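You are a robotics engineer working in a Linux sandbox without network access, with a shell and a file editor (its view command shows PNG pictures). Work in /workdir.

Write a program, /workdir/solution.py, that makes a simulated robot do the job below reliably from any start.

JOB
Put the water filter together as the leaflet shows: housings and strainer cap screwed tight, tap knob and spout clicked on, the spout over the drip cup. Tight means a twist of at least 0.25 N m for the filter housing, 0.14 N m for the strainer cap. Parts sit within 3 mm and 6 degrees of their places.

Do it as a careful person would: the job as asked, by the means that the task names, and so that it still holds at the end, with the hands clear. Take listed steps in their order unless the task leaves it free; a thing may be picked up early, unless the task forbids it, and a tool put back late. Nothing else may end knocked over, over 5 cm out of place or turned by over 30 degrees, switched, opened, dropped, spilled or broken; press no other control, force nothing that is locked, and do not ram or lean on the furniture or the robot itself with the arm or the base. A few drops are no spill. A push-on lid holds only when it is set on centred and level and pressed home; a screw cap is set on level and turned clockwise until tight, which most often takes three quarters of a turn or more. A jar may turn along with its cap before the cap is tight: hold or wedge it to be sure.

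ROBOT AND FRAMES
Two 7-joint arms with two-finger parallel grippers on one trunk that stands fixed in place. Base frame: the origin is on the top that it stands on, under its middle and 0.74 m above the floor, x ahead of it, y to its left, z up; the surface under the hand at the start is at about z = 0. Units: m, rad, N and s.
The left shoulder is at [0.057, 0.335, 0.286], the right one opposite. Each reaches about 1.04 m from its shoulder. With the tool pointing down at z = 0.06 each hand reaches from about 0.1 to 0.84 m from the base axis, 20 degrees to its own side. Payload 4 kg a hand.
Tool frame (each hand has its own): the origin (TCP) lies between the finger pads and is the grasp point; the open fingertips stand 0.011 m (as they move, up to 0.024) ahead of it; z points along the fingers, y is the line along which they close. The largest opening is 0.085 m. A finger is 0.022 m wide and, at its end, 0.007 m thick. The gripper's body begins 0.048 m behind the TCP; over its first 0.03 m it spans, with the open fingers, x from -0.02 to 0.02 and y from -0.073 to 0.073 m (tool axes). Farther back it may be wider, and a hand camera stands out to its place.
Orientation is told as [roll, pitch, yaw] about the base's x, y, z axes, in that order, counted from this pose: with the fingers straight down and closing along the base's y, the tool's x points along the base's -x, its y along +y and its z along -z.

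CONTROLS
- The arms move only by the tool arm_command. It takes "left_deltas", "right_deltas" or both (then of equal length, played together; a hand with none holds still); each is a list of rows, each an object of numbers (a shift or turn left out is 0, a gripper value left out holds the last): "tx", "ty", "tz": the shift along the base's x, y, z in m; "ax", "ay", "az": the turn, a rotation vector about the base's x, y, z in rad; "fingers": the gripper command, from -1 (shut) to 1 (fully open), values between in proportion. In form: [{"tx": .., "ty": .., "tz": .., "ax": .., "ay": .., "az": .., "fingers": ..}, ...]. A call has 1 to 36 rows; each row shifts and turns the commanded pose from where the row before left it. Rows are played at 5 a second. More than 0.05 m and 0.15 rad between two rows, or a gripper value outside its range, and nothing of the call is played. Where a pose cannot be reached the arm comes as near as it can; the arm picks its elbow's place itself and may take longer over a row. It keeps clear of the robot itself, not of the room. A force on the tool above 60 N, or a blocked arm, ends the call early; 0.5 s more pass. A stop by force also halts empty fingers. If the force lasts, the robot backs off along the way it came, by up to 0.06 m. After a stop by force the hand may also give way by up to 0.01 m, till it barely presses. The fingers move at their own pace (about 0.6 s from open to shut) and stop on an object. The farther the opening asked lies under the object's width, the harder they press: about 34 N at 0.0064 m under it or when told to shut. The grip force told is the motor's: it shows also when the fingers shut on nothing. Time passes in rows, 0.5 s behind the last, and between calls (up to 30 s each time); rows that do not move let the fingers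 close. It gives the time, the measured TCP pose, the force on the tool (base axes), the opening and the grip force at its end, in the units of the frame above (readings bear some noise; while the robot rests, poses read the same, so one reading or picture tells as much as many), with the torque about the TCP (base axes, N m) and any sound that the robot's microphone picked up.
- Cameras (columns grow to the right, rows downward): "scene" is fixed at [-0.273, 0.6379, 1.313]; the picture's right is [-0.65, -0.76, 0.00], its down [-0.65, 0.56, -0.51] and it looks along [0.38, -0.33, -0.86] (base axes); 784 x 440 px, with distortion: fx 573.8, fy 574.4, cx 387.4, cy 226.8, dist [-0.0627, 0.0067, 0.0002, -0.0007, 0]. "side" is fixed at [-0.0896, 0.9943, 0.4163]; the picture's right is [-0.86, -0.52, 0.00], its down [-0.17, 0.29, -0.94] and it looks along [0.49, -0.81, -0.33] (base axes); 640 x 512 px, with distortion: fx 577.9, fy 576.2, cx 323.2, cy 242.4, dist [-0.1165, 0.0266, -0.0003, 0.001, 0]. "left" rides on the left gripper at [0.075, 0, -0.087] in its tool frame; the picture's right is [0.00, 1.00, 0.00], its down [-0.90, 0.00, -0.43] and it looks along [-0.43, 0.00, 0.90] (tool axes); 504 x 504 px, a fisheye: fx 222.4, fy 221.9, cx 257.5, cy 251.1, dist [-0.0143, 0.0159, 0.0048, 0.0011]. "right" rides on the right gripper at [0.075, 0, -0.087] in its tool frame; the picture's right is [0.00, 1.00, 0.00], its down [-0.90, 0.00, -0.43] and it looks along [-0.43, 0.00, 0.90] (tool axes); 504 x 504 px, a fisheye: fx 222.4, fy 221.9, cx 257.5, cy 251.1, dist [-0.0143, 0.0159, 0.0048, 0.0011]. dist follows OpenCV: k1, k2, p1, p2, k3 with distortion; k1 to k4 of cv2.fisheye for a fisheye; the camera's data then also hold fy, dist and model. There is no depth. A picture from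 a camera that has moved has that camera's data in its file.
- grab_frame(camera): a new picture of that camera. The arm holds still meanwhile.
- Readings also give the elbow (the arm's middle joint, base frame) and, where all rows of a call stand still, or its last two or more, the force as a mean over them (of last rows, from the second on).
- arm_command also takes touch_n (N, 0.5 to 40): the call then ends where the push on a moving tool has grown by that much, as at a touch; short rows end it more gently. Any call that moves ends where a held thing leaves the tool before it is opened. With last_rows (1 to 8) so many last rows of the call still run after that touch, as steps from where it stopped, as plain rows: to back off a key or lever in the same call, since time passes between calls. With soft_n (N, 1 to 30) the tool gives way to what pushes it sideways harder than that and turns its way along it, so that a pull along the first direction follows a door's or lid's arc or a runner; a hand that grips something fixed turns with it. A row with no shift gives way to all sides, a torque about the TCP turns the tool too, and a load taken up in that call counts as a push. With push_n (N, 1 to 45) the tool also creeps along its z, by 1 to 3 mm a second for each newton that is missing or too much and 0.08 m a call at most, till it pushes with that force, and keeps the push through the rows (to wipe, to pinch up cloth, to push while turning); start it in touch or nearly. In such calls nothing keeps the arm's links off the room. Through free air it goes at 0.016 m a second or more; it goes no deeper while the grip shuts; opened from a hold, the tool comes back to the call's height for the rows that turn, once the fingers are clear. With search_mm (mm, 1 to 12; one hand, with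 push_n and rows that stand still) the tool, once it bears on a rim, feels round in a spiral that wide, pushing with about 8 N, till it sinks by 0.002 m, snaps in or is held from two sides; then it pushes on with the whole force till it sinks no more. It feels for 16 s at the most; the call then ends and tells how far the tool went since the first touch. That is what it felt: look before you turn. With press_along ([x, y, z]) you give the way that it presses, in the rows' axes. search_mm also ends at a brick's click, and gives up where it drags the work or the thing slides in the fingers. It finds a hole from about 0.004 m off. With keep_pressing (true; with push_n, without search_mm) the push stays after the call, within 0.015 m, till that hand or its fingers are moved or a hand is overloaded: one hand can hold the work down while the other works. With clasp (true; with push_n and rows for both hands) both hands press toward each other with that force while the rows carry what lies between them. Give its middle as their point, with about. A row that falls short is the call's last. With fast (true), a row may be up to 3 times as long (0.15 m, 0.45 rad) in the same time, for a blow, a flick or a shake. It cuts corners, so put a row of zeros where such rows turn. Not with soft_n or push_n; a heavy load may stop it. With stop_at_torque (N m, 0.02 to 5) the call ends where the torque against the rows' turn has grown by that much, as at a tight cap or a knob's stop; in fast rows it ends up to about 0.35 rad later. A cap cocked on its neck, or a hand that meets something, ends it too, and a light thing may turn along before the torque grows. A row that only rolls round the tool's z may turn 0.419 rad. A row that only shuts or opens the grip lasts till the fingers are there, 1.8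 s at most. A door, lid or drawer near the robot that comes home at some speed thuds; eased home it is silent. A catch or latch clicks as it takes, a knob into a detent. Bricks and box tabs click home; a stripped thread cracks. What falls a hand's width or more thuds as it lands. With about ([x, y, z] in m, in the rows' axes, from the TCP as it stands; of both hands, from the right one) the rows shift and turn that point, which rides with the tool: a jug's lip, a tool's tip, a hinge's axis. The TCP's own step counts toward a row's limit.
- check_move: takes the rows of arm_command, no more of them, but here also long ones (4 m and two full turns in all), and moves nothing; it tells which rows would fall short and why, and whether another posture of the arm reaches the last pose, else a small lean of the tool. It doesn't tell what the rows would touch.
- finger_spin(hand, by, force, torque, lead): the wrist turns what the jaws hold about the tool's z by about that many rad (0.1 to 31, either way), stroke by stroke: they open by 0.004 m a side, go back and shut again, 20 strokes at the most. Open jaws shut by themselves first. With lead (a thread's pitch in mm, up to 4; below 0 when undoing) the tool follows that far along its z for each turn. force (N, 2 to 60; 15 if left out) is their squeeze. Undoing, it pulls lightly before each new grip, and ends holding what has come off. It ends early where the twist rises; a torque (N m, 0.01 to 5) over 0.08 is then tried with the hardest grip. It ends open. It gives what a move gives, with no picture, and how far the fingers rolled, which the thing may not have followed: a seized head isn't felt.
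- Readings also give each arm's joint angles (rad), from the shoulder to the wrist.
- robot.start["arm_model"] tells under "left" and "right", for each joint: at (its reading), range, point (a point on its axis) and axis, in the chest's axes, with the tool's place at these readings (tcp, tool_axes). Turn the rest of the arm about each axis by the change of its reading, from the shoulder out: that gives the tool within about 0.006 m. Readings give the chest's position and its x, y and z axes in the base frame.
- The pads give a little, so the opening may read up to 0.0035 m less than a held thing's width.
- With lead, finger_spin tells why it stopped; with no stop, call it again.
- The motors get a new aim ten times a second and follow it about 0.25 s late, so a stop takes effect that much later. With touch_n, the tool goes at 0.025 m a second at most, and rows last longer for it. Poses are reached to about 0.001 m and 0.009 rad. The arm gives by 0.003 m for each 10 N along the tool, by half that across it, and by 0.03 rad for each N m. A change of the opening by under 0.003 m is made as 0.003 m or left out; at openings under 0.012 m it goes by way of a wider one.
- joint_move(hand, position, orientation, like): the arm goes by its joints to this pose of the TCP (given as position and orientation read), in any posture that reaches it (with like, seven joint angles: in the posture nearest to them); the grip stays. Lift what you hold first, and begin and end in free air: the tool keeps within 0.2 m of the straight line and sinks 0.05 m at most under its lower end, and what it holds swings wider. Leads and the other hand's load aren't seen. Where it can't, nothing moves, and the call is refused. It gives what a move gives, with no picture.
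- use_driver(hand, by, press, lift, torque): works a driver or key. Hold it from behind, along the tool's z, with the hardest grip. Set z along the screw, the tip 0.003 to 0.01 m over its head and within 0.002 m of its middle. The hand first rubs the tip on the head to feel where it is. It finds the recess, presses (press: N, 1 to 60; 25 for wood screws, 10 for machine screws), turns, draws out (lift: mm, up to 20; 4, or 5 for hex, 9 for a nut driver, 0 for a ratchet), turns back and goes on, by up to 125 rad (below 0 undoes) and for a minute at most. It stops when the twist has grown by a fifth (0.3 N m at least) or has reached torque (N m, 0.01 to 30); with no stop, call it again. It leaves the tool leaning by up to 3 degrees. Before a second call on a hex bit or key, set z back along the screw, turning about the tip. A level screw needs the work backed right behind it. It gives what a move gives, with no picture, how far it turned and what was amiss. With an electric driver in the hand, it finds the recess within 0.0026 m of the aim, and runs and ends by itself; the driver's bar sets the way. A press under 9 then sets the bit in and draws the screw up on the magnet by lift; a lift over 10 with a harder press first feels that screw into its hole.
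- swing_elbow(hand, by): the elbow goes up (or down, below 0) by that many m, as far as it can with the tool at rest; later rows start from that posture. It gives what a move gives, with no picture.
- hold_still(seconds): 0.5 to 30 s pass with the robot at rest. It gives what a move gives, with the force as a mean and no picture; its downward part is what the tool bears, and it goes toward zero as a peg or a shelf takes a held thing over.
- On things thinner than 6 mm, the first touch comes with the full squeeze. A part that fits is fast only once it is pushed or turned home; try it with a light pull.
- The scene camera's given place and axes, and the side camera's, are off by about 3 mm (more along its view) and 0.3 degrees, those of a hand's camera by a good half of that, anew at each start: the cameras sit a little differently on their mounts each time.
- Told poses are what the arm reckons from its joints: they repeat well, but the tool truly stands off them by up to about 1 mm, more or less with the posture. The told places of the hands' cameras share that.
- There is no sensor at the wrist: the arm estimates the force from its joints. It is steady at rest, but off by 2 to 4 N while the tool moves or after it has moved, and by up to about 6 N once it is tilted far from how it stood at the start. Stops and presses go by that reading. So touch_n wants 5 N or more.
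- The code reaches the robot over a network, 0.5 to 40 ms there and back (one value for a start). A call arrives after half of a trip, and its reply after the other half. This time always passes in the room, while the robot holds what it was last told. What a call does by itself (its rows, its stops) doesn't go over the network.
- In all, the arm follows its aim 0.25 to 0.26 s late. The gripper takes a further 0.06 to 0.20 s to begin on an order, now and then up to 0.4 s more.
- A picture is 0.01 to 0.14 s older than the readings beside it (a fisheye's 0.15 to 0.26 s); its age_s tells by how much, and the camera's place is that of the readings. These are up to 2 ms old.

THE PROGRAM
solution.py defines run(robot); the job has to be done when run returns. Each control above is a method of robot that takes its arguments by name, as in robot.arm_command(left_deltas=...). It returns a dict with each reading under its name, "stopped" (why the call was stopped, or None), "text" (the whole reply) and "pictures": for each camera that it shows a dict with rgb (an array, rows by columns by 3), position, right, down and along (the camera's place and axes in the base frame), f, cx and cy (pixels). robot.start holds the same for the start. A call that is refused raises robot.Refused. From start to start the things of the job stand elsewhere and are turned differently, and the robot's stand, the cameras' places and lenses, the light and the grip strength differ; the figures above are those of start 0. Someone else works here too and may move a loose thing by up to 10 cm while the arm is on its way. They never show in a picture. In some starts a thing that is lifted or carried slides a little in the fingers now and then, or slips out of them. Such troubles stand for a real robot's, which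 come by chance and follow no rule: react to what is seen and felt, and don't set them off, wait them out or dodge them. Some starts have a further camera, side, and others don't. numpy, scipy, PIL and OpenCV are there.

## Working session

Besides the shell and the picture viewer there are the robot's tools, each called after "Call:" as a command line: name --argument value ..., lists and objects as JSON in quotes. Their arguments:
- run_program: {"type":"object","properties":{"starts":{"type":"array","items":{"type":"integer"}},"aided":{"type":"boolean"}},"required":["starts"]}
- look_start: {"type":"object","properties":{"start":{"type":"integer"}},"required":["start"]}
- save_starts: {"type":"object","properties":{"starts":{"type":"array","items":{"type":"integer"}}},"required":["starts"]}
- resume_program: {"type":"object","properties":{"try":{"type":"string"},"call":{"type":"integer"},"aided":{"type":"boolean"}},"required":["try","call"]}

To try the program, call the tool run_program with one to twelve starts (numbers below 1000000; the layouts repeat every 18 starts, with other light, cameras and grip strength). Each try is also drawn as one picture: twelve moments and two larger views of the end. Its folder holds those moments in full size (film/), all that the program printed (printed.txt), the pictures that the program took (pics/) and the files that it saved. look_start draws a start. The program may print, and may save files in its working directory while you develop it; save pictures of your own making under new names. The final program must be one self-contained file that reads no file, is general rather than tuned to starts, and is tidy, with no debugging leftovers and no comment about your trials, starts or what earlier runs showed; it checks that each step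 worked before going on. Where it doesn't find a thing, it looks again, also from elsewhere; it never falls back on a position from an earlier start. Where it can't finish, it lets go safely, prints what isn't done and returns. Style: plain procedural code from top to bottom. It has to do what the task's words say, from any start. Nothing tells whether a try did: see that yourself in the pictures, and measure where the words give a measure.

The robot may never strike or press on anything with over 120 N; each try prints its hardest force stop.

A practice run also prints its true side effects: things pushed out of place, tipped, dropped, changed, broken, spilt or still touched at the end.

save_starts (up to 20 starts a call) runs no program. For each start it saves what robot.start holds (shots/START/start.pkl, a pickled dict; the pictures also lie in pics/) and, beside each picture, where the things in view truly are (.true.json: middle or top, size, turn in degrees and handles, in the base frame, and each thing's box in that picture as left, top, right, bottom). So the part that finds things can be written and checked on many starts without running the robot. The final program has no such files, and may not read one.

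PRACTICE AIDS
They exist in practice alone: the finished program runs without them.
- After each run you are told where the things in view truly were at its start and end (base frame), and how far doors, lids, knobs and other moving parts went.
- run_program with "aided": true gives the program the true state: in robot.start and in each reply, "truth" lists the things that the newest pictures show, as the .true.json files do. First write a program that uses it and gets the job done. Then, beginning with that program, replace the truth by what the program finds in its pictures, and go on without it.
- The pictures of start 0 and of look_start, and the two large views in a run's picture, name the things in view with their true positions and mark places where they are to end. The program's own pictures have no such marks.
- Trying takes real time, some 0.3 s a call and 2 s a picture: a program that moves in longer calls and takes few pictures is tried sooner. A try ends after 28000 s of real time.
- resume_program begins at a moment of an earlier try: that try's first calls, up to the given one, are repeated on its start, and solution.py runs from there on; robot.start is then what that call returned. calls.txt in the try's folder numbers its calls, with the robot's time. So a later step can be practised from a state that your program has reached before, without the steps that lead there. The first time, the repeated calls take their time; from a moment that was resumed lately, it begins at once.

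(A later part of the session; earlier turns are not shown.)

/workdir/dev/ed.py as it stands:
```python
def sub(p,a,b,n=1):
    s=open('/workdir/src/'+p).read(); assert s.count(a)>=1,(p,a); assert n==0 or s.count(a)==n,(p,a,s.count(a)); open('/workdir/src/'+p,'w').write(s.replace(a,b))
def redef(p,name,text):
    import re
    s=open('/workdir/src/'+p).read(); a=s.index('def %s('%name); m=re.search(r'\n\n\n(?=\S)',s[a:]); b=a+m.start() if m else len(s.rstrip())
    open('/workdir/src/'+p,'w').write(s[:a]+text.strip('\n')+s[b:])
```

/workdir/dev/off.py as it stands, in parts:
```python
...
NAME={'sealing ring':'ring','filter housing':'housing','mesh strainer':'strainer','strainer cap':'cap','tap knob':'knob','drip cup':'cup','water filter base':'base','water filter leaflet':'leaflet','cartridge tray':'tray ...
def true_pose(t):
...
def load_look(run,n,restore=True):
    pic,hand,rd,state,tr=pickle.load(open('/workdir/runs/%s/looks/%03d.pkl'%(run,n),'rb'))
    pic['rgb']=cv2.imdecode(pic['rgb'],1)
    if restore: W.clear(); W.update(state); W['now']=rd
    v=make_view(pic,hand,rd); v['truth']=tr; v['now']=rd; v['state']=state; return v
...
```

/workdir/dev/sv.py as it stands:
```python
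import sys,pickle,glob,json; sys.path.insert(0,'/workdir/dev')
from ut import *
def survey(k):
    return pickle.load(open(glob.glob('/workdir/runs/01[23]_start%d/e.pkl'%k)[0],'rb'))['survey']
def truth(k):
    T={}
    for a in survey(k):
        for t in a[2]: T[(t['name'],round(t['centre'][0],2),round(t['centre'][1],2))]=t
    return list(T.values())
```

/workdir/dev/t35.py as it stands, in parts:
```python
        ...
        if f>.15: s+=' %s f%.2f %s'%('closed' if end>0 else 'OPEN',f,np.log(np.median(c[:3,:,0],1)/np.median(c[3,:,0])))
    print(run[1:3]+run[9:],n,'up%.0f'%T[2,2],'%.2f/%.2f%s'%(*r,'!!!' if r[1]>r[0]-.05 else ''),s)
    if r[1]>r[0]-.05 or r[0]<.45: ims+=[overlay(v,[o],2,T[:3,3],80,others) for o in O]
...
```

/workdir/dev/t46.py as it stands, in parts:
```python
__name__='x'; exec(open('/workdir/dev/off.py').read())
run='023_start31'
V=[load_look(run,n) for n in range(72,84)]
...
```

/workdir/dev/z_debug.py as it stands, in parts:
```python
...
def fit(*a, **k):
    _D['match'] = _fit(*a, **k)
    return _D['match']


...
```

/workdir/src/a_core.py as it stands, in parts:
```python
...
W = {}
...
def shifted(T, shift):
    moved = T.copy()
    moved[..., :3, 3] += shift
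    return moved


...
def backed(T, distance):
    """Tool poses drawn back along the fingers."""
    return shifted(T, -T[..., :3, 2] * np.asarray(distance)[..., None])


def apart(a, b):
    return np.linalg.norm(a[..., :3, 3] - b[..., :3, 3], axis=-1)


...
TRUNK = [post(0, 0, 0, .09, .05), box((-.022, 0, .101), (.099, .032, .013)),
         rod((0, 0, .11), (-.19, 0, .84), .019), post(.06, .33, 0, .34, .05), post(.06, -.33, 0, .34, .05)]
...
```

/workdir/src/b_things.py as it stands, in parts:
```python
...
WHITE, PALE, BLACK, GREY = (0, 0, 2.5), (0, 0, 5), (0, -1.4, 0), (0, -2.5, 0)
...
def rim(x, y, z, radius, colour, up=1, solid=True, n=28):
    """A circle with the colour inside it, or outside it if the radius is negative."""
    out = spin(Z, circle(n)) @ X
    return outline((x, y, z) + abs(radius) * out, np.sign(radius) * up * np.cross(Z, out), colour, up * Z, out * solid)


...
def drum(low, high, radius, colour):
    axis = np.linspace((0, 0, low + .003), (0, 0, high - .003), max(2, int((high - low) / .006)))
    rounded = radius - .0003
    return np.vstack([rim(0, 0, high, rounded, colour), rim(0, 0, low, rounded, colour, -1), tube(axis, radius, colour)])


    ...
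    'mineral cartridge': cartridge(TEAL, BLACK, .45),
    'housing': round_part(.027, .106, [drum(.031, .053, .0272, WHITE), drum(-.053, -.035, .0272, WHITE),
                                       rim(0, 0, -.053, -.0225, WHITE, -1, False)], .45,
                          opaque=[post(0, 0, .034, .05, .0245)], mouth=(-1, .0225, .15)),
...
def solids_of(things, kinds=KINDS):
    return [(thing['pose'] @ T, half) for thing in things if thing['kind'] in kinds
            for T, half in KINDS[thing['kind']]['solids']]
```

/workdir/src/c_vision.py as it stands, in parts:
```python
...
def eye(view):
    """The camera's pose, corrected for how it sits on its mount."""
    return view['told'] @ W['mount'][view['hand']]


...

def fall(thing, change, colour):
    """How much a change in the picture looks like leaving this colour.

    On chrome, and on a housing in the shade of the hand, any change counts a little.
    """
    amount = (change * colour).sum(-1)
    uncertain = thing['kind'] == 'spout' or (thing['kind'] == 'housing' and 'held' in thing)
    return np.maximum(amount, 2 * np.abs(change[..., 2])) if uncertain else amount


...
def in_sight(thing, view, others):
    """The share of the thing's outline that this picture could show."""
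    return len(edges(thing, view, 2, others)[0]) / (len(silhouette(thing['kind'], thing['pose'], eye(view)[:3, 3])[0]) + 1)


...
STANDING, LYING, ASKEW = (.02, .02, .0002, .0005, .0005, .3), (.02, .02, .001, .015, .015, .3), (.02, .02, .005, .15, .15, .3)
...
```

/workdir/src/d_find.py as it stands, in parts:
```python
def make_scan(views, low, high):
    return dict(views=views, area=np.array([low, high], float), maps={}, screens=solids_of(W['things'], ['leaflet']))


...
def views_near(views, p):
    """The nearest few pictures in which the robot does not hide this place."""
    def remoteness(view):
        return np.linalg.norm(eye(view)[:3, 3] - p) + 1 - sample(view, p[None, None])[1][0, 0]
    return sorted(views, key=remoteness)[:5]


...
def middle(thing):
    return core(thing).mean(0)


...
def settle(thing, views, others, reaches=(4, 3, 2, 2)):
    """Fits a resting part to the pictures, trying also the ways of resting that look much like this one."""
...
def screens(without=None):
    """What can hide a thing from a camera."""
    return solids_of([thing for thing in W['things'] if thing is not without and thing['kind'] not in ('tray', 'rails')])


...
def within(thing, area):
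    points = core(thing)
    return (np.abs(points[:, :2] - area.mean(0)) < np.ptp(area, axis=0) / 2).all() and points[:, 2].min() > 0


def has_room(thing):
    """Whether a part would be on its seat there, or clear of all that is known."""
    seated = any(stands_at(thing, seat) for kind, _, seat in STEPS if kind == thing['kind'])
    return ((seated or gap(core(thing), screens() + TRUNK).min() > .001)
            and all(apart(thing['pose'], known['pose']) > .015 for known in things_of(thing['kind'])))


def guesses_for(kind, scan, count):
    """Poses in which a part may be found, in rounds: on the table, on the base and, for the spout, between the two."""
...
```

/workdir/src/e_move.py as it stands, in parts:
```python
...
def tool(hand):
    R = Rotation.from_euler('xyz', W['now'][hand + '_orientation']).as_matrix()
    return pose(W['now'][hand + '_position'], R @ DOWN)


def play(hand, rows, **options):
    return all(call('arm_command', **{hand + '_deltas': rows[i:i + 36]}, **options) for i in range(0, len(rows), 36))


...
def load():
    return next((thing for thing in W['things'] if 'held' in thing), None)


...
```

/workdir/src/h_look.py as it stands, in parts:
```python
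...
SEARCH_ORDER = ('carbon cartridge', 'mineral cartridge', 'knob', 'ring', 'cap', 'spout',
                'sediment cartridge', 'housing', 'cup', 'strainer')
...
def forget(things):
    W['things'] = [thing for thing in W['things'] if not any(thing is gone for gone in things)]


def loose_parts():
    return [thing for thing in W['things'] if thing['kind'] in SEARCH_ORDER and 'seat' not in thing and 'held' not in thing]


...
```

```bash
cd /workdir; cat > dev/t47.py <<'E'
# close-look benchmark for white parts: true pose vs displaced pose, for variants of the edge measure
__name__='x'; exec(open('/workdir/dev/off.py').read())
import re
data=[]
for run in sorted(glob.glob('/workdir/runs/02[13]_start*')):
    L=open(run+'/log.txt').read()
    for n,kind in re.findall(r'LOOK (\d+) .\n *[\d.]+ +<follow_parts \w+ (hous|cup|sedi)@',L):
        data.append((run.split('/')[-1],int(n),{'hous':'housing','cup':'cup','sedi':'sediment cartridge'}[kind]))
rng=np.random.default_rng(0); cases=[]
for run,n,kind in data:
    v=load_look(run,n); ts=[t for t in v['truth'] if NAME.get(t['name'],t['name'])==kind and (t['tilt']<3 or abs(t['tilt']-90)<3) and t['centre'][2]<.06]
    if not ts: continue
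    t=min(ts,key=lambda t:np.linalg.norm(np.array(t['centre'])[:2]-backed(tool(v['hand']),-.1)[:2,3])); th=true_pose(t)
    others=solids_of([x for x in W['things'] if x['kind'] not in('tray','rails') and apart(x['pose'],th['pose'])>.02 and not (x['kind']==kind and 'seat' not in x)])
    if in_sight(th,v,others)<.5 or apart(eye(v),th['pose'])>.35: continue
    pos=shifted(th['pose'],(*rng.normal(0,.0015,2),0)); a=rng.uniform(0,6.28); neg=shifted(th['pose'],rng.uniform(.02,.08)*np.array([np.cos(a),np.sin(a),0]))
    cases.append(dict(run=run,n=n,kind=kind,view={k:v[k] for k in('hand','told','lens','focus','middle','image')},mount=W['mount'],others=others,true=th['pose'],pos=pos,neg=neg,all=[np.array(t['centre']) for t in ts]))
pickle.dump(cases,open('/workdir/dev/white.pkl','wb')); print(len(cases))
E
python dev/t47.py; cat > dev/t48.py <<'E'
__name__='x'; exec(open('/workdir/dev/off.py').read())
cases=pickle.load(open('/workdir/dev/white.pkl','rb')); fall0=fall
def variant(g,a):
    def f(thing,change,colour):
        x=(change*colour).sum(-1)*g
        return np.maximum(x,-a*x)
    return f
for name,f in [('now',fall0)]+[('g%.1f a%.1f'%(g,a),variant(g,a)) for g,a in eval(sys.argv[1])]:
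    fall=f; R={}
    for c in cases:
        W['mount']=c['mount']; r=R.setdefault(c['kind'][:4],[[],[],[]])
        for i,key in enumerate(('pos','neg')):
            t=dict(kind=c['kind'],pose=c[key]); m=fit(t,[c['view']],STANDING if abs(t['pose'][2,2])>.9 else LYING,c['others'],(7,5,3,2,2))
            if i==0: r[0].append(m); r[2].append(1000*apart(t['pose'],c['true']))
            elif min(np.linalg.norm(t['pose'][:3,3]-p) for p in c['all'])>.008: r[1].append(m)
    print(name)
    for k,r in R.items(): print('   ',k,len(r[0]),'pos',np.round(np.percentile(r[0],[0,2,10,50]),2),'neg',np.round(np.percentile(r[1],[50,90,98,100]),2),'err',np.round(np.percentile(r[2],[50,90,100]),1))
E
python dev/t48.py "[(2,0),(3,0),(2,.3),(3,.3),(2,.6),(4,.2)]"
```

```text
274
now
    sedi 22 pos [0.62 0.63 0.66 0.8 ] neg [0.07 0.1  0.15 0.17] err [0.7 1.2 4.1]
    hous 228 pos [0.02 0.03 0.04 0.12] neg [0.07 0.15 0.21 0.3 ] err [ 2.1  7.1 13.9]
    cup 24 pos [0.8  0.81 0.82 0.87] neg [0.07 0.12 0.15 0.17] err [1.1 2.1 3.6]
g2.0 a0.0
    sedi 22 pos [0.69 0.71 0.78 0.84] neg [0.1  0.15 0.19 0.19] err [0.8 1.1 4.1]
    hous 228 pos [0.02 0.05 0.07 0.19] neg [0.11 0.2  0.26 0.33] err [ 2.2  6.8 14.5]
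    cup 24 pos [0.83 0.83 0.86 0.88] neg [0.09 0.14 0.18 0.19] err [1.1 2.1 3.6]
g3.0 a0.0
    sedi 22 pos [0.69 0.72 0.8  0.84] neg [0.11 0.17 0.21 0.21] err [0.8 1.1 4. ]
    hous 228 pos [0.03 0.07 0.11 0.22] neg [0.14 0.23 0.31 0.34] err [ 2.4  6.7 13.2]
    cup 24 pos [0.83 0.83 0.86 0.88] neg [0.12 0.17 0.19 0.21] err [1.1 2.1 3.6]
g2.0 a0.3
    sedi 22 pos [0.69 0.71 0.78 0.84] neg [0.12 0.19 0.25 0.25] err [0.8 1.1 4.1]
    hous 228 pos [0.07 0.07 0.09 0.21] neg [0.13 0.23 0.29 0.37] err [ 2.3  6.9 14.4]
    cup 24 pos [0.83 0.83 0.86 0.88] neg [0.12 0.15 0.2  0.23] err [1.1 2.1 3.6]
g3.0 a0.3
    sedi 22 pos [0.69 0.72 0.8  0.84] neg [0.14 0.23 0.31 0.32] err [0.8 1.1 4. ]
    hous 228 pos [0.09 0.1  0.14 0.28] neg [0.17 0.27 0.34 0.41] err [ 2.2  6.8 13.1]
    cup 24 pos [0.83 0.83 0.86 0.88] neg [0.15 0.2  0.25 0.26] err [1.1 2.1 3.6]
g2.0 a0.6
    sedi 22 pos [0.69 0.72 0.78 0.84] neg [0.14 0.24 0.3  0.33] err [0.8 1.1 4.1]
    hous 228 pos [0.08 0.09 0.11 0.25] neg [0.16 0.26 0.31 0.43] err [ 2.7  7.2 16.5]
    cup 24 pos [0.83 0.83 0.86 0.88] neg [0.14 0.17 0.23 0.26] err [1.1 2.1 3.6]
g4.0 a0.2
    sedi 22 pos [0.7  0.73 0.8  0.85] neg [0.15 0.26 0.32 0.34] err [0.8 1.1 3.9]
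    hous 228 pos [0.09 0.12 0.15 0.3 ] neg [0.19 0.3  0.36 0.43] err [ 2.   5.9 12.7]
    cup 24 pos [0.54 0.67 0.84 0.88] neg [0.18 0.22 0.27 0.28] err [1.1 2.5 3.6]
```

```bash
cd /workdir; python - <<'E'
s=open('dev/t47.py').read()
s=s.replace("    others=solids_of","    near=[x for x in W['things'] if x['kind']==kind and apart(x['pose'],th['pose'])<.008]\n    if not near: continue\n    th['pose'][:3,:3]=near[0]['pose'][:3,:3]\n    others=solids_of")
open('dev/t47.py','w').write(s)
E
python dev/t47.py; python dev/t48.py "[(2,0),(3,0),(2,.3),(3,.3),(2,.6),(4,.2)]" | grep -v "sedi\|cup"
```

```text
262
now
    hous 216 pos [0.22 0.36 0.45 0.6 ] neg [0.06 0.14 0.2  0.23] err [1.3 2.3 4.1]
g2.0 a0.0
    hous 216 pos [0.29 0.43 0.55 0.7 ] neg [0.1  0.18 0.23 0.33] err [1.3 2.3 4.3]
g3.0 a0.0
    hous 216 pos [0.32 0.47 0.58 0.72] neg [0.13 0.22 0.27 0.3 ] err [1.3 2.3 4.3]
g2.0 a0.3
    hous 216 pos [0.39 0.5  0.57 0.71] neg [0.13 0.21 0.28 0.42] err [1.3 2.3 4.2]
g3.0 a0.3
    hous 216 pos [0.47 0.53 0.61 0.74] neg [0.17 0.26 0.3  0.44] err [1.3 2.3 4.1]
g2.0 a0.6
    hous 216 pos [0.48 0.54 0.59 0.72] neg [0.16 0.23 0.31 0.49] err [1.3 2.2 4.1]
g4.0 a0.2
    hous 216 pos [0.47 0.54 0.62 0.75] neg [0.19 0.28 0.33 0.48] err [1.2 2.3 4.2]
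```

```bash
cd /workdir; for f in t2 t20 t38 t41; do echo "--- $f"; cat dev/$f.py; done
```

```text
--- t2
# offline survey on the recorded 12-view surveys
__name__='x'; exec(open('/workdir/dev/off.py').read())
np.set_printoptions(precision=1,suppress=True,linewidth=200)
def centre(t): return carry(t['pose'],[(0,0,.029)])[0] if t['kind']=='base' else carry(t['pose'],[(-.037,0,.068)])[0] if t['kind']=='spout' else t['pose'][:3,3]
LOOKOUTS[1:]=[]
worst={}
for k in [int(a) for a in sys.argv[1:]] or range(18):
    setup(k); V=views_of(k); it=iter(V); W.update(things=[],gone=[],hand='left',table=None)
    width=lambda h:0; travel=lambda h,T:True; look=lambda h:next(it)
    t0=time.time(); survey(); s='#%d %.0fs'%(k,time.time()-t0); tr=truth(k)
    for t in W['things']:
        same=[u for u in tr if NAME.get(u['name'],u['name'])==t['kind']]
        if t['kind'] in('rails','leaflet','tray') or not same: continue
        u=min(same,key=lambda u:np.linalg.norm(centre(t)-u['centre'])); e=(centre(t)-u['centre'])*1000; tl=np.degrees(np.arccos(min(1,abs(t['pose'][2,2]))))
        bad=np.linalg.norm(e)>3.5 or abs(tl-u['tilt'])>5
        if t['kind']=='housing' and u['centre'][2]<.029 and t['pose'][:3,2]@true_pose(u)['pose'][:3,2]<.9: s+=' FLIP'
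        if bad: s+=' BAD %s %s tilt %.0f/%d m%.2f'%(t['kind'],e,tl,u['tilt'],t['match'])
        else: worst.setdefault(t['kind'],[]).append(t['match'])
    print(s,'missing',[kd for kd in SEARCH_ORDER if missing(kd)],'trays',len(things_of('tray')),flush=True)
for kd,m in worst.items(): print(kd,np.sort(m)[:4]*100,np.median(m).round(2))
--- t20
# offline: post-drop surveys of run 020 (first 12 views), then the close looks
__name__='x'; exec(open('/workdir/dev/off.py').read())
import re
np.set_printoptions(precision=0,suppress=True,linewidth=200)
def centre(t): return carry(t['pose'],[(0,0,.029)])[0] if t['kind']=='base' else carry(t['pose'],[(-.037,0,.068)])[0] if t['kind']=='spout' else t['pose'][:3,3]
def marks(run):
    L=open('/workdir/runs/%s/log.txt'%run).read()
    return int(re.search(r'AFTER (\d+)',L).group(1)),int(re.search(r'CLOSE (\d+)',L).group(1))
def load(k):
    run='020_start%d'%k; a,c=marks(run); C=[load_look(run,i) for i in range(c,n_looks(run))]
    V=[load_look(run,i) for i in range(a+11,a-1,-1)][::-1]
    tr={}
    for v in V+C[:1]:
        for t in v['truth']: tr[(t['name'],*np.round(t['centre'],2))]=t
    return V,C,list(tr.values())
def judge(t,tr):
    same=[u for u in tr if NAME.get(u['name'],u['name'])==t['kind']]
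    if not same: return ' %s:ghost(m%.2f)'%(t['kind'][:4],t['match'])
    u=min(same,key=lambda u:np.linalg.norm(centre(t)-u['centre'])); e=(centre(t)-u['centre'])*1000; tl=np.degrees(np.arccos(np.clip(t['pose'][2,2],-1,1)))
    d=abs(tl-u['tilt'])
    if 'either_way' in KINDS[t['kind']]: d=min(d,abs(180-tl-u['tilt']))
    if np.linalg.norm(e)>(6 if t['kind']=='spout' else 4) or d>7: return ' %s:%s/%.0f:%d/m%.2f'%(t['kind'][:4],e,tl,u['tilt'],t['match'])
    return ''
KS=[0,1,3,4,5,6,7,9,10,11,13,14]
if sys.argv[0].endswith('t20.py'):
  LOOKOUTS[1:]=[]
  for k in [int(a) for a in sys.argv[1:]] or KS:
    V,C,tr=load(k); it=iter(V); W['hand']=V[0]['hand']; W['gone']=[]
    width=lambda h:0; travel=lambda h,T:True; look=lambda h:next(it)
    t0=time.time(); survey(); s='#%d %.0fs'%(k,time.time()-t0)
    for t in loose_parts(): s+=judge(t,tr)
    print(s,'| spout m%.2f'%sum(t['match'] for t in things_of('spout')),'missing',[kd[:4] for kd in SEARCH_ORDER if missing(kd)],flush=True)
--- t38
# follow_load benchmark: t38.py KINDS(4 letters, comma) [threshold]
__name__='x'; exec(open('/workdir/dev/off.py').read())
np.set_printoptions(precision=1,suppress=True,linewidth=200)
K=sys.argv[1].split(','); TH=float(sys.argv[2]) if len(sys.argv)>2 else 3
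def errs(T,t,kind):
    c=carry(T,[(-.037,0,.068)])[0] if kind=='spout' else T[:3,3]
    tt=min(t['tilt'],180-t['tilt']); tl=np.degrees(np.arccos(min(1,abs(T[2,2]))))
    e=(c-t['centre'])*1000
    return e,tl,tt,np.linalg.norm(e[:2])+.3*abs(e[2])+abs(tl-tt)*KINDS[kind]['half']*17
ims=[]; S=[]; t0=time.process_time()
for run,n,kind,t in pickle.load(open('/tmp/loads.pkl','rb')):
    if kind[:4] not in K or (run=='021_start4' and not 'all' in sys.argv): continue
    v=load_look(run,n); h=load(); T0=tool(v['hand'])@h['held']; o=screens(h)
    a=dict(h,pose=T0); m0=match(a,[v],o); follow_load(h,v['hand'],v); m1=match(h,[v],o)
    e0,e1=errs(T0,t,kind),errs(h['pose'],t,kind); S.append((e0[3],e1[3]))
    if e1[3]>TH:
        print(run[1:3]+run[9:],n,kind[:4],'prior',e0[0],'%.0f/%d m%.2f E%.1f'%(e0[1],e0[2],m0,e0[3]),'-> ',e1[0],'%.1f m%.2f E%.1f'%(e1[1],m1,e1[3]))
        im=overlay(v,[h],2,carry(T0,[(0,0,-.0)])[0],95,o,False); cv2.putText(im,'%s %s %.2f E%.1f'%(run[1:3]+run[9:],n,m1,e1[3]),(2,14),0,.5,(255,255,0)); ims.append((e1[3],im))
S=np.array(S); print(len(S),'mean',S.mean(0),'>3',(S>3).sum(0),'>5',(S>5).sum(0),'%.2f s each'%((time.process_time()-t0)/len(S)))
if ims: save('/workdir/dev/a.png',grid([im for _,im in sorted(ims,key=lambda x:-x[0])[:12]],4))
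--- t41
# held housing: margin of the flipped hypothesis
__name__='x'; exec(open('/workdir/dev/off.py').read())
np.set_printoptions(precision=2,suppress=True,linewidth=200)
flip=pose(R=spin(X,np.pi)); out=[]
for run,n,kind,t in pickle.load(open('/tmp/loads.pkl','rb')):
    if kind!='housing': continue
    v=load_look(run,n); h=load(); o=screens(h); r=[]
    for H in (h['held'],h['held']@flip):
        x=dict(h,held=H); W['things']=[x if 'held' in u else u for u in W['things']]; follow_load(x,v['hand'],v); r.append(match(x,[v],o))
        if len(r)==1: T=x['pose']
    s=''
    for end in (1,-1):
        face=carry(T,np.array([.009,.0185,.025])[:,None,None]*(spin(Z,circle(12))@X)+end*.053*Z); cam=eye(v)[:3,3]; c,clear=sample(v,face); f=end*T[:3,2]@unit(cam-face[0,0]); ok=clear.min(0)>.99
        if f>.15 and ok.sum()>5: s+=' %s f%.2f %s'%('C' if end>0 else 'O',f,np.log(np.median(c[:2,ok,2],1)/np.median(c[2,ok,2])))
    out.append('%s %d t%d %.2f%+.2f%s'%(run[1:3]+run[9:],n,t['tilt'],r[0],r[0]-r[1],s))
for i in range(0,len(out),3): print(' | '.join('%-52s'%x for x in out[i:i+3]))
```

```bash
cd /workdir; python - <<'E'
import re
for f in ('t2','t20'):
    s=open('dev/%s.py'%f).read()
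    s=s.replace("LOOKOUTS[1:]=[]","LOOKOUTS[1]=[]").replace("play(","play(")
    open('dev/%s.py'%f,'w').write(s)
E
cp -r src /tmp/src_before; (python dev/t2.py > /tmp/t2_before.txt 2>&1 &) ; python dev/t20.py > /tmp/t20_before.txt 2>&1; sleep 5; cat /tmp/t2_before.txt /tmp/t20_before.txt; ls /tmp/loads.pkl; python dev/t38.py hous 4 | tail -12
```

```text
#0 29s missing [] trays 2
#1 27s missing [] trays 2
#2 27s missing [] trays 2
#3 27s missing [] trays 2
#4 26s FLIP missing [] trays 2
#5 26s missing [] trays 2
#6 25s missing [] trays 2
#7 25s missing [] trays 2
#8 26s missing [] trays 2
#9 25s missing [] trays 2
#10 24s missing [] trays 2
#11 24s missing [] trays 2
#12 24s missing [] trays 2
#0 22s | spout m0.53 missing []
#1 20s cap:[1. 1. 0.]/82:89/m0.59 | spout m0.66 missing []
#3 70s stra:[1077. -128.  743.]/90:90/m0.28 | spout m0.47 missing ['cap', 'cup']
#4 25s spou:[ 3. -5.  6.]/87:86/m0.40 stra:[-8.  2.  8.]/0:90/m0.47 | spout m0.40 missing []
#5 29s stra:[ 5.  0. -4.]/90:100/m0.59 spou:[-68. 310.   5.]/2:98/m0.28 | spout m0.28 missing []
#6 22s | spout m0.53 missing []
#7 11s stra:[-1. -7.  8.]/0:90/m0.52 | spout m0.45 missing []
#9 29s spou:[-35. -45.  34.]/2:63/m0.31 | spout m0.31 missing []
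#10 31s cup:[ 1. -2. -5.]/0:12/m0.53 stra:[-76. 331. -40.]/90:180/m0.42 carb:[-0.  1. -5.]/89:100/m0.62 | spout m0.63 missing ['ring']
#11 56s spou:[  5. -13. -24.]/92:114/m0.30 | spout m0.30 missing ['hous']
#13 23s | spout m0.59 missing []
#14 14s | spout m0.49 missing []
/tmp/loads.pkl
210 54 hous prior [-2.6  3.  -2.2] 0/1 m0.37 E5.3 ->  [-3.1  3.1 -2.2] 0.6 m0.39 E5.4
210 63 hous prior [-0.4  2.4  0.8] 0/0 m0.30 E2.9 ->  [-1.3  5.5 -2.1] 2.6 m0.57 E8.6
210 64 hous prior [-0.3  3.5 -1.5] 0/1 m0.45 E4.5 ->  [-0.6  4.  -1.9] 0.2 m0.49 E5.3
210 72 hous prior [2.  0.7 1. ] 0/4 m0.33 E5.9 ->  [ 3.3  1.3 -0.3] 2.4 m0.53 E5.0
213 56 hous prior [0.7 1.7 1.3] 0/0 m0.11 E2.3 ->  [-0.1  2.7 -1.7] 3.4 m0.53 E6.3
219 93 hous prior [-1.4  0.6  3.3] 90/85 m0.11 E6.9 ->  [-1.4  0.6  3.3] 89.9 m0.11 E6.9
219 94 hous prior [-1.5  0.1  5. ] 90/85 m0.20 E7.5 ->  [-1.5  0.1  5. ] 90.0 m0.20 E7.5
219 95 hous prior [-0.9  0.6  5.2] 90/85 m0.25 E7.1 ->  [-0.9  0.6  5.2] 89.9 m0.25 E7.1
219 96 hous prior [ 0.9 -1.8 -2.4] 90/86 m0.27 E6.3 ->  [ 1.6 -2.1 -2.9] 89.8 m0.32 E7.0
219 115 hous prior [ 1.1  0.8 -1.8] 0/1 m0.24 E2.7 ->  [ 7.2 -1.2 -2.8] 7.2 m0.51 E13.7
219 116 hous prior [ 6.7 -1.9 -4.3] 0/6 m0.54 E13.2 ->  [ 6.4 -2.1 -5.4] 0.3 m0.62 E13.4
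118 mean [3.3 3.3] >3 [33 32] >5 [18 21] 0.17 s each
```

```bash
cd /workdir; cat dev/t37.py | head -20; cat /tmp/t2_before.txt | tail -16; python - <<'E'
exec(open('/workdir/dev/ed.py').read())
sub('b_things.py',"""[drum(.031, .053, .0272, WHITE), drum(-.053, -.035, .0272, WHITE),
                                       rim(0, 0, -.053, -.0225, WHITE, -1, False)], .45,""","""[drum(.031, .053, .0272, PALE), drum(-.053, -.035, .0272, PALE),
                                       rim(0, 0, -.053, -.0225, PALE, -1, False)], .53,""")
redef('c_vision.py','fall','''
def fall(thing, change, colour):
    """How much a change in the picture looks like leaving this colour.

    On chrome, and on a housing, which may be darker than a sunlit table, any change counts a little.
    """
    amount = (change * colour).sum(-1)
    return np.maximum(amount, 2 * np.abs(change[..., 2])) if thing['kind'] in ('spout', 'housing') else amount
''')
E
```

```text
# all follow_load looks -> /tmp/loads.pkl ; prints those with large prior error
__name__='x'; exec(open('/workdir/dev/off.py').read())
import re
np.set_printoptions(precision=1,suppress=True,linewidth=200)
D=[]
for run in sorted(r.split('/')[-1] for r in glob.glob('/workdir/runs/0[12][1-9]_start*')):
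    if not n_looks(run) or run<'019': continue
    L=open('/workdir/runs/%s/log.txt'%run).read()
    for m in re.finditer(r'LOOK (\d+) (.)\n.*<follow_load None (\w+)@.*err (\[.*?\]).* m([\d.]+)',L):
        n=int(m.group(1)); pic,hand,rd,state,tr=pickle.load(open('/workdir/runs/%s/looks/%03d.pkl'%(run,n),'rb'))
        W.clear(); W.update(state); W['now']=rd; h=load(); T0=tool(hand)@h['held']
        c=carry(T0,[(-.037,0,.068)])[0] if h['kind']=='spout' else T0[:3,3]
        same=[t for t in tr if NAME.get(t['name'],t['name'])==h['kind']]
        if not same: continue
        t=min(same,key=lambda t:np.linalg.norm(c-t['centre'])); e=(c-t['centre'])*1000
        D.append((run,n,h['kind'],t))
        if np.linalg.norm(e)>4 and h['kind']!='spout': print(run[1:3]+run[9:],n,h['kind'][:4],'prior',e,'tilt %.0f/%d'%(np.degrees(np.arccos(min(1,abs(T0[2,2])))),t['tilt']),'after',m.group(4),m.group(5),'tool',tool(hand)[:3,2],'w %.1f'%(1000*width(hand)))
pickle.dump(D,open('/tmp/loads.pkl','wb')); print(len(D))
#0 29s missing [] trays 2
#1 27s missing [] trays 2
#2 27s missing [] trays 2
#3 27s missing [] trays 2
#4 26s FLIP missing [] trays 2
#5 26s missing [] trays 2
#6 25s missing [] trays 2
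#7 25s missing [] trays 2
#8 26s missing [] trays 2
#9 25s missing [] trays 2
#10 24s missing [] trays 2
#11 24s missing [] trays 2
#12 24s missing [] trays 2
#13 25s missing [] trays 2
#14 25s missing [] trays 2
```

```bash
cd /workdir; sleep 45; pkill -f dev/t2.py; cat > dev/t49.py <<'E'
# housing search: matches of true ones and of the best false ones
__name__='x'; exec(open('/workdir/dev/off.py').read())
import re
np.set_printoptions(precision=2,suppress=True,linewidth=200)
def cases():
    for run in sorted(glob.glob('/workdir/runs/02[13]_start*')):
        run=run.split('/')[-1]; V=[load_look(run,n) for n in range(12)]; load_look(run,12); yield run,V,3
    for run,a in (('023_start31',72),('023_start35',113)):
        yield run,[load_look(run,n) for n in range(a,a+12)],1
KIND=sys.argv[1]
for run,V,count in cases():
    tr={tuple(np.round(t['centre'],2)):t for v in V for t in v['truth'] if NAME.get(t['name'],t['name'])==KIND and t['centre'][2]<.06}.values()
    forget([t for t in loose_parts() if t['kind'] in SEARCH_ORDER[SEARCH_ORDER.index(KIND):]])
    scan=make_scan(V,W['table'][0]-.005,W['table'][1]+.005); others=screens()+TRUNK; good={}; bad=[]; half=[]
    for T in next(guesses_for(KIND,scan,3*count+7)):
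        t=dict(kind=KIND,pose=T); settle(t,views_near(V,middle(t)),others)
        u=min(tr,key=lambda u:np.linalg.norm(t['pose'][:3,3]-u['centre'])); d=np.linalg.norm(t['pose'][:3,3]-u['centre'])
        if d<.006:
            flip=count==3 and u['centre'][2]<.029 and t['pose'][:3,2]@true_pose(u)['pose'][:3,2]<.9
            good[tuple(u['centre'])]=max(good.get(tuple(u['centre']),(0,)),(round(t['match'],2),round(t.get('lead',0)*(-1 if flip else 1),2)))
        elif within(t,scan['area']) and has_room(t): (half if d<.1 else bad).append((round(t['match'],2),*np.round(t['pose'][:2,3],2)))
    print(run[2:],len(tr),' '.join('%.2f/%.2f'%g for g in sorted(good.values())),'| half',max(half,default=[0])[0],'| false',np.array(max(bad,default=[0])),flush=True)
E
python dev/t49.py housing
```

```text
1_start0 3 0.72/0.04 0.73/0.06 0.79/0.13 | half 0.51 | false [ 0.25  0.55 -0.22]
1_start1 3 0.71/0.15 0.73/0.06 0.82/0.20 | half 0.47 | false [0.32 0.22 0.38]
1_start12 3 0.73/0.13 0.81/0.14 0.82/0.13 | half 0.56 | false [0.4  0.26 0.17]
1_start2 3 0.72/0.15 0.76/0.07 0.82/0.11 | half 0.54 | false [0.37 0.25 0.18]
1_start3 3 0.76/0.07 0.78/0.15 0.82/0.15 | half 0.53 | false [0.36 0.25 0.16]
1_start4 3 0.77/-0.10 0.77/0.10 0.77/0.20 | half 0.54 | false [ 0.36  0.56 -0.56]
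1_start8 3 0.74/0.07 0.80/0.08 0.85/0.16 | half 0.5 | false [ 0.38  0.25 -0.3 ]
1_start9 3 0.78/0.09 0.80/0.13 0.82/0.15 | half 0.57 | false [ 0.31  0.23 -0.5 ]
3_start18 3 0.69/0.05 0.73/0.04 0.81/0.14 | half 0.48 | false [0.32 0.25 0.39]
3_start20 3 0.73/0.12 0.74/0.05 0.83/0.12 | half 0.54 | false [0.38 0.25 0.18]
3_start21 3 0.78/0.06 0.82/0.20 0.84/0.14 | half 0.53 | false [0.37 0.25 0.16]
3_start24 3 0.78/0.09 0.80/0.15 0.82/0.16 | half 0.57 | false [ 0.32  0.55 -0.52]
3_start25 3 0.70/0.09 0.79/0.10 0.80/0.16 | half 0.52 | false [0.37 0.25 0.27]
3_start26 3 0.75/0.07 0.81/0.10 0.86/0.17 | half 0.5 | false [ 0.38  0.15 -0.26]
3_start28 3 0.78/0.14 0.80/0.20 0.82/0.14 | half 0.43 | false [ 0.37  0.33 -0.36]
3_start29 3 0.71/0.11 0.76/0.12 0.78/0.11 | half 0.54 | false [ 0.38  0.11 -0.54]
3_start31 3 0.79/0.09 0.81/0.16 0.89/0.20 | half 0.47 | false [ 0.36  0.6  -0.45]
3_start32 3 0.69/0.09 0.75/0.15 0.82/0.20 | half 0.5 | false [0.28 0.21 0.05]
3_start34 3 0.83/0.16 0.83/0.18 0.84/0.12 | half 0.51 | false [ 0.34  0.36 -0.67]
3_start35 3 0.74/0.12 0.81/0.16 0.83/0.19 | half 0.61 | false [ 0.37  0.1  -0.43]
3_start31 1 0.60/0.20 | half 0.15 | false [ 0.36  0.6  -0.45]
3_start35 1 0.73/0.13 | half 0.47 | false [ 0.34  0.1  -0.43]
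```

```bash
cd /workdir; sed -i 's/rim(0, 0, -.053, -.0225, PALE, -1, False)\], .53,/rim(0, 0, -.053, -.0225, PALE, -1, False)], .64,/' src/b_things.py; python dev/t37.py | tail -1; python dev/t38.py hous 5
```

```text
571
1912 127 hous prior [-2.9 -1.6 -0. ] 0/5 m0.44 E7.7 ->  [ 5.5  0.2 -2.6] 7.7 m0.73 E8.7
1915 66 hous prior [ 5.8  3.5 -0.2] 0/9 m0.64 E14.7 ->  [ 5.7  3.9 -0.1] 0.5 m0.67 E14.5
1915 67 hous prior [ 5.5  4.7 -0.8] 0/9 m0.61 E15.3 ->  [ 5.1  4.4 -0.5] 0.3 m0.65 E14.7
1915 68 hous prior [ 3.   4.6 -0.2] 0/9 m0.41 E13.4 ->  [ 2.5  3.5 -0.1] 2.9 m0.61 E9.8
1915 69 hous prior [ 3.3  5.3 -0.1] 0/7 m0.55 E12.5 ->  [ 3.3  5.3 -0.1] 0.1 m0.55 E12.5
192 92 hous prior [1.7 0.9 3.9] 90/85 m0.48 E7.5 ->  [1.7 0.9 3.9] 89.9 m0.48 E7.5
192 95 hous prior [2.  0.1 2.9] 0/2 m0.38 E4.5 ->  [-2.3  7.9 -2.8] 8.5 m0.65 E14.9
192 96 hous prior [2.7 0.4 1.4] 0/2 m0.54 E4.5 ->  [-2.2  8.  -3.7] 7.8 m0.71 E14.7
195 69 hous prior [-6.  -0.3 -0.9] 0/10 m0.63 E15.1 ->  [-6.  -0.3 -0.9] 0.2 m0.63 E15.1
195 70 hous prior [-3.1  0.5 -0.9] 0/4 m0.60 E6.8 ->  [-3.1  0.5 -0.9] 0.2 m0.60 E6.8
210 53 hous prior [-1.3  1.7 -2. ] 0/0 m0.42 E2.9 ->  [-2.7  3.3 -2.1] 0.3 m0.57 E5.1
210 54 hous prior [-2.6  3.  -2.2] 0/1 m0.49 E5.3 ->  [-3.1  3.3 -2.2] 0.8 m0.53 E5.4
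210 63 hous prior [-0.4  2.4  0.8] 0/0 m0.38 E2.9 ->  [-1.1  5.7 -2. ] 2.2 m0.64 E8.4
210 64 hous prior [-0.3  3.5 -1.5] 0/1 m0.50 E4.5 ->  [-0.5  4.3 -1.9] 0.2 m0.56 E5.6
210 72 hous prior [2.  0.7 1. ] 0/4 m0.37 E5.9 ->  [ 3.4  1.3 -0.3] 2.2 m0.56 E5.4
219 93 hous prior [-1.4  0.6  3.3] 90/85 m0.14 E6.9 ->  [-1.4  0.6  3.3] 89.9 m0.14 E6.9
219 94 hous prior [-1.5  0.1  5. ] 90/85 m0.26 E7.5 ->  [-1.5  0.1  5. ] 90.0 m0.26 E7.5
219 95 hous prior [-0.9  0.6  5.2] 90/85 m0.30 E7.1 ->  [-0.9  0.6  5.2] 89.9 m0.30 E7.1
219 96 hous prior [ 0.9 -1.8 -2.4] 90/86 m0.31 E6.3 ->  [ 0.9 -1.8 -2.4] 90.0 m0.31 E6.3
219 115 hous prior [ 1.1  0.8 -1.8] 0/1 m0.30 E2.7 ->  [ 7.2 -1.2 -2.8] 7.2 m0.55 E13.7
219 116 hous prior [ 6.7 -1.9 -4.3] 0/6 m0.60 E13.2 ->  [ 6.3 -2.1 -5.6] 0.3 m0.72 E13.5
2318 60 hous prior [-0.1 -4.8  1.9] 0/4 m0.25 E8.7 ->  [-1.   2.  -1.8] 0.2 m0.60 E6.2
2318 70 hous prior [ 0.  -3.1  2. ] 0/3 m0.24 E6.2 ->  [-1.3  2.5 -1.6] 0.4 m0.58 E5.6
2321 67 hous prior [  1.8 -13.6   0.8] 0/2 m0.34 E15.7 ->  [  2.1 -11.4   1.3] 2.3 m0.45 E12.3
2321 68 hous prior [ 0.3 -3.5  2.3] 0/11 m0.25 E14.0 ->  [ 1.4 -2.8 -0.4] 8.2 m0.53 E5.8
2331 69 hous prior [-0.  -1.2 -1.1] 0/0 m0.32 E1.6 ->  [ 1.6 -9.6 -5.6] 7.0 m0.56 E17.7
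169 mean [3.1 3.1] >3 [42 39] >5 [25 26] 0.22 s each
```

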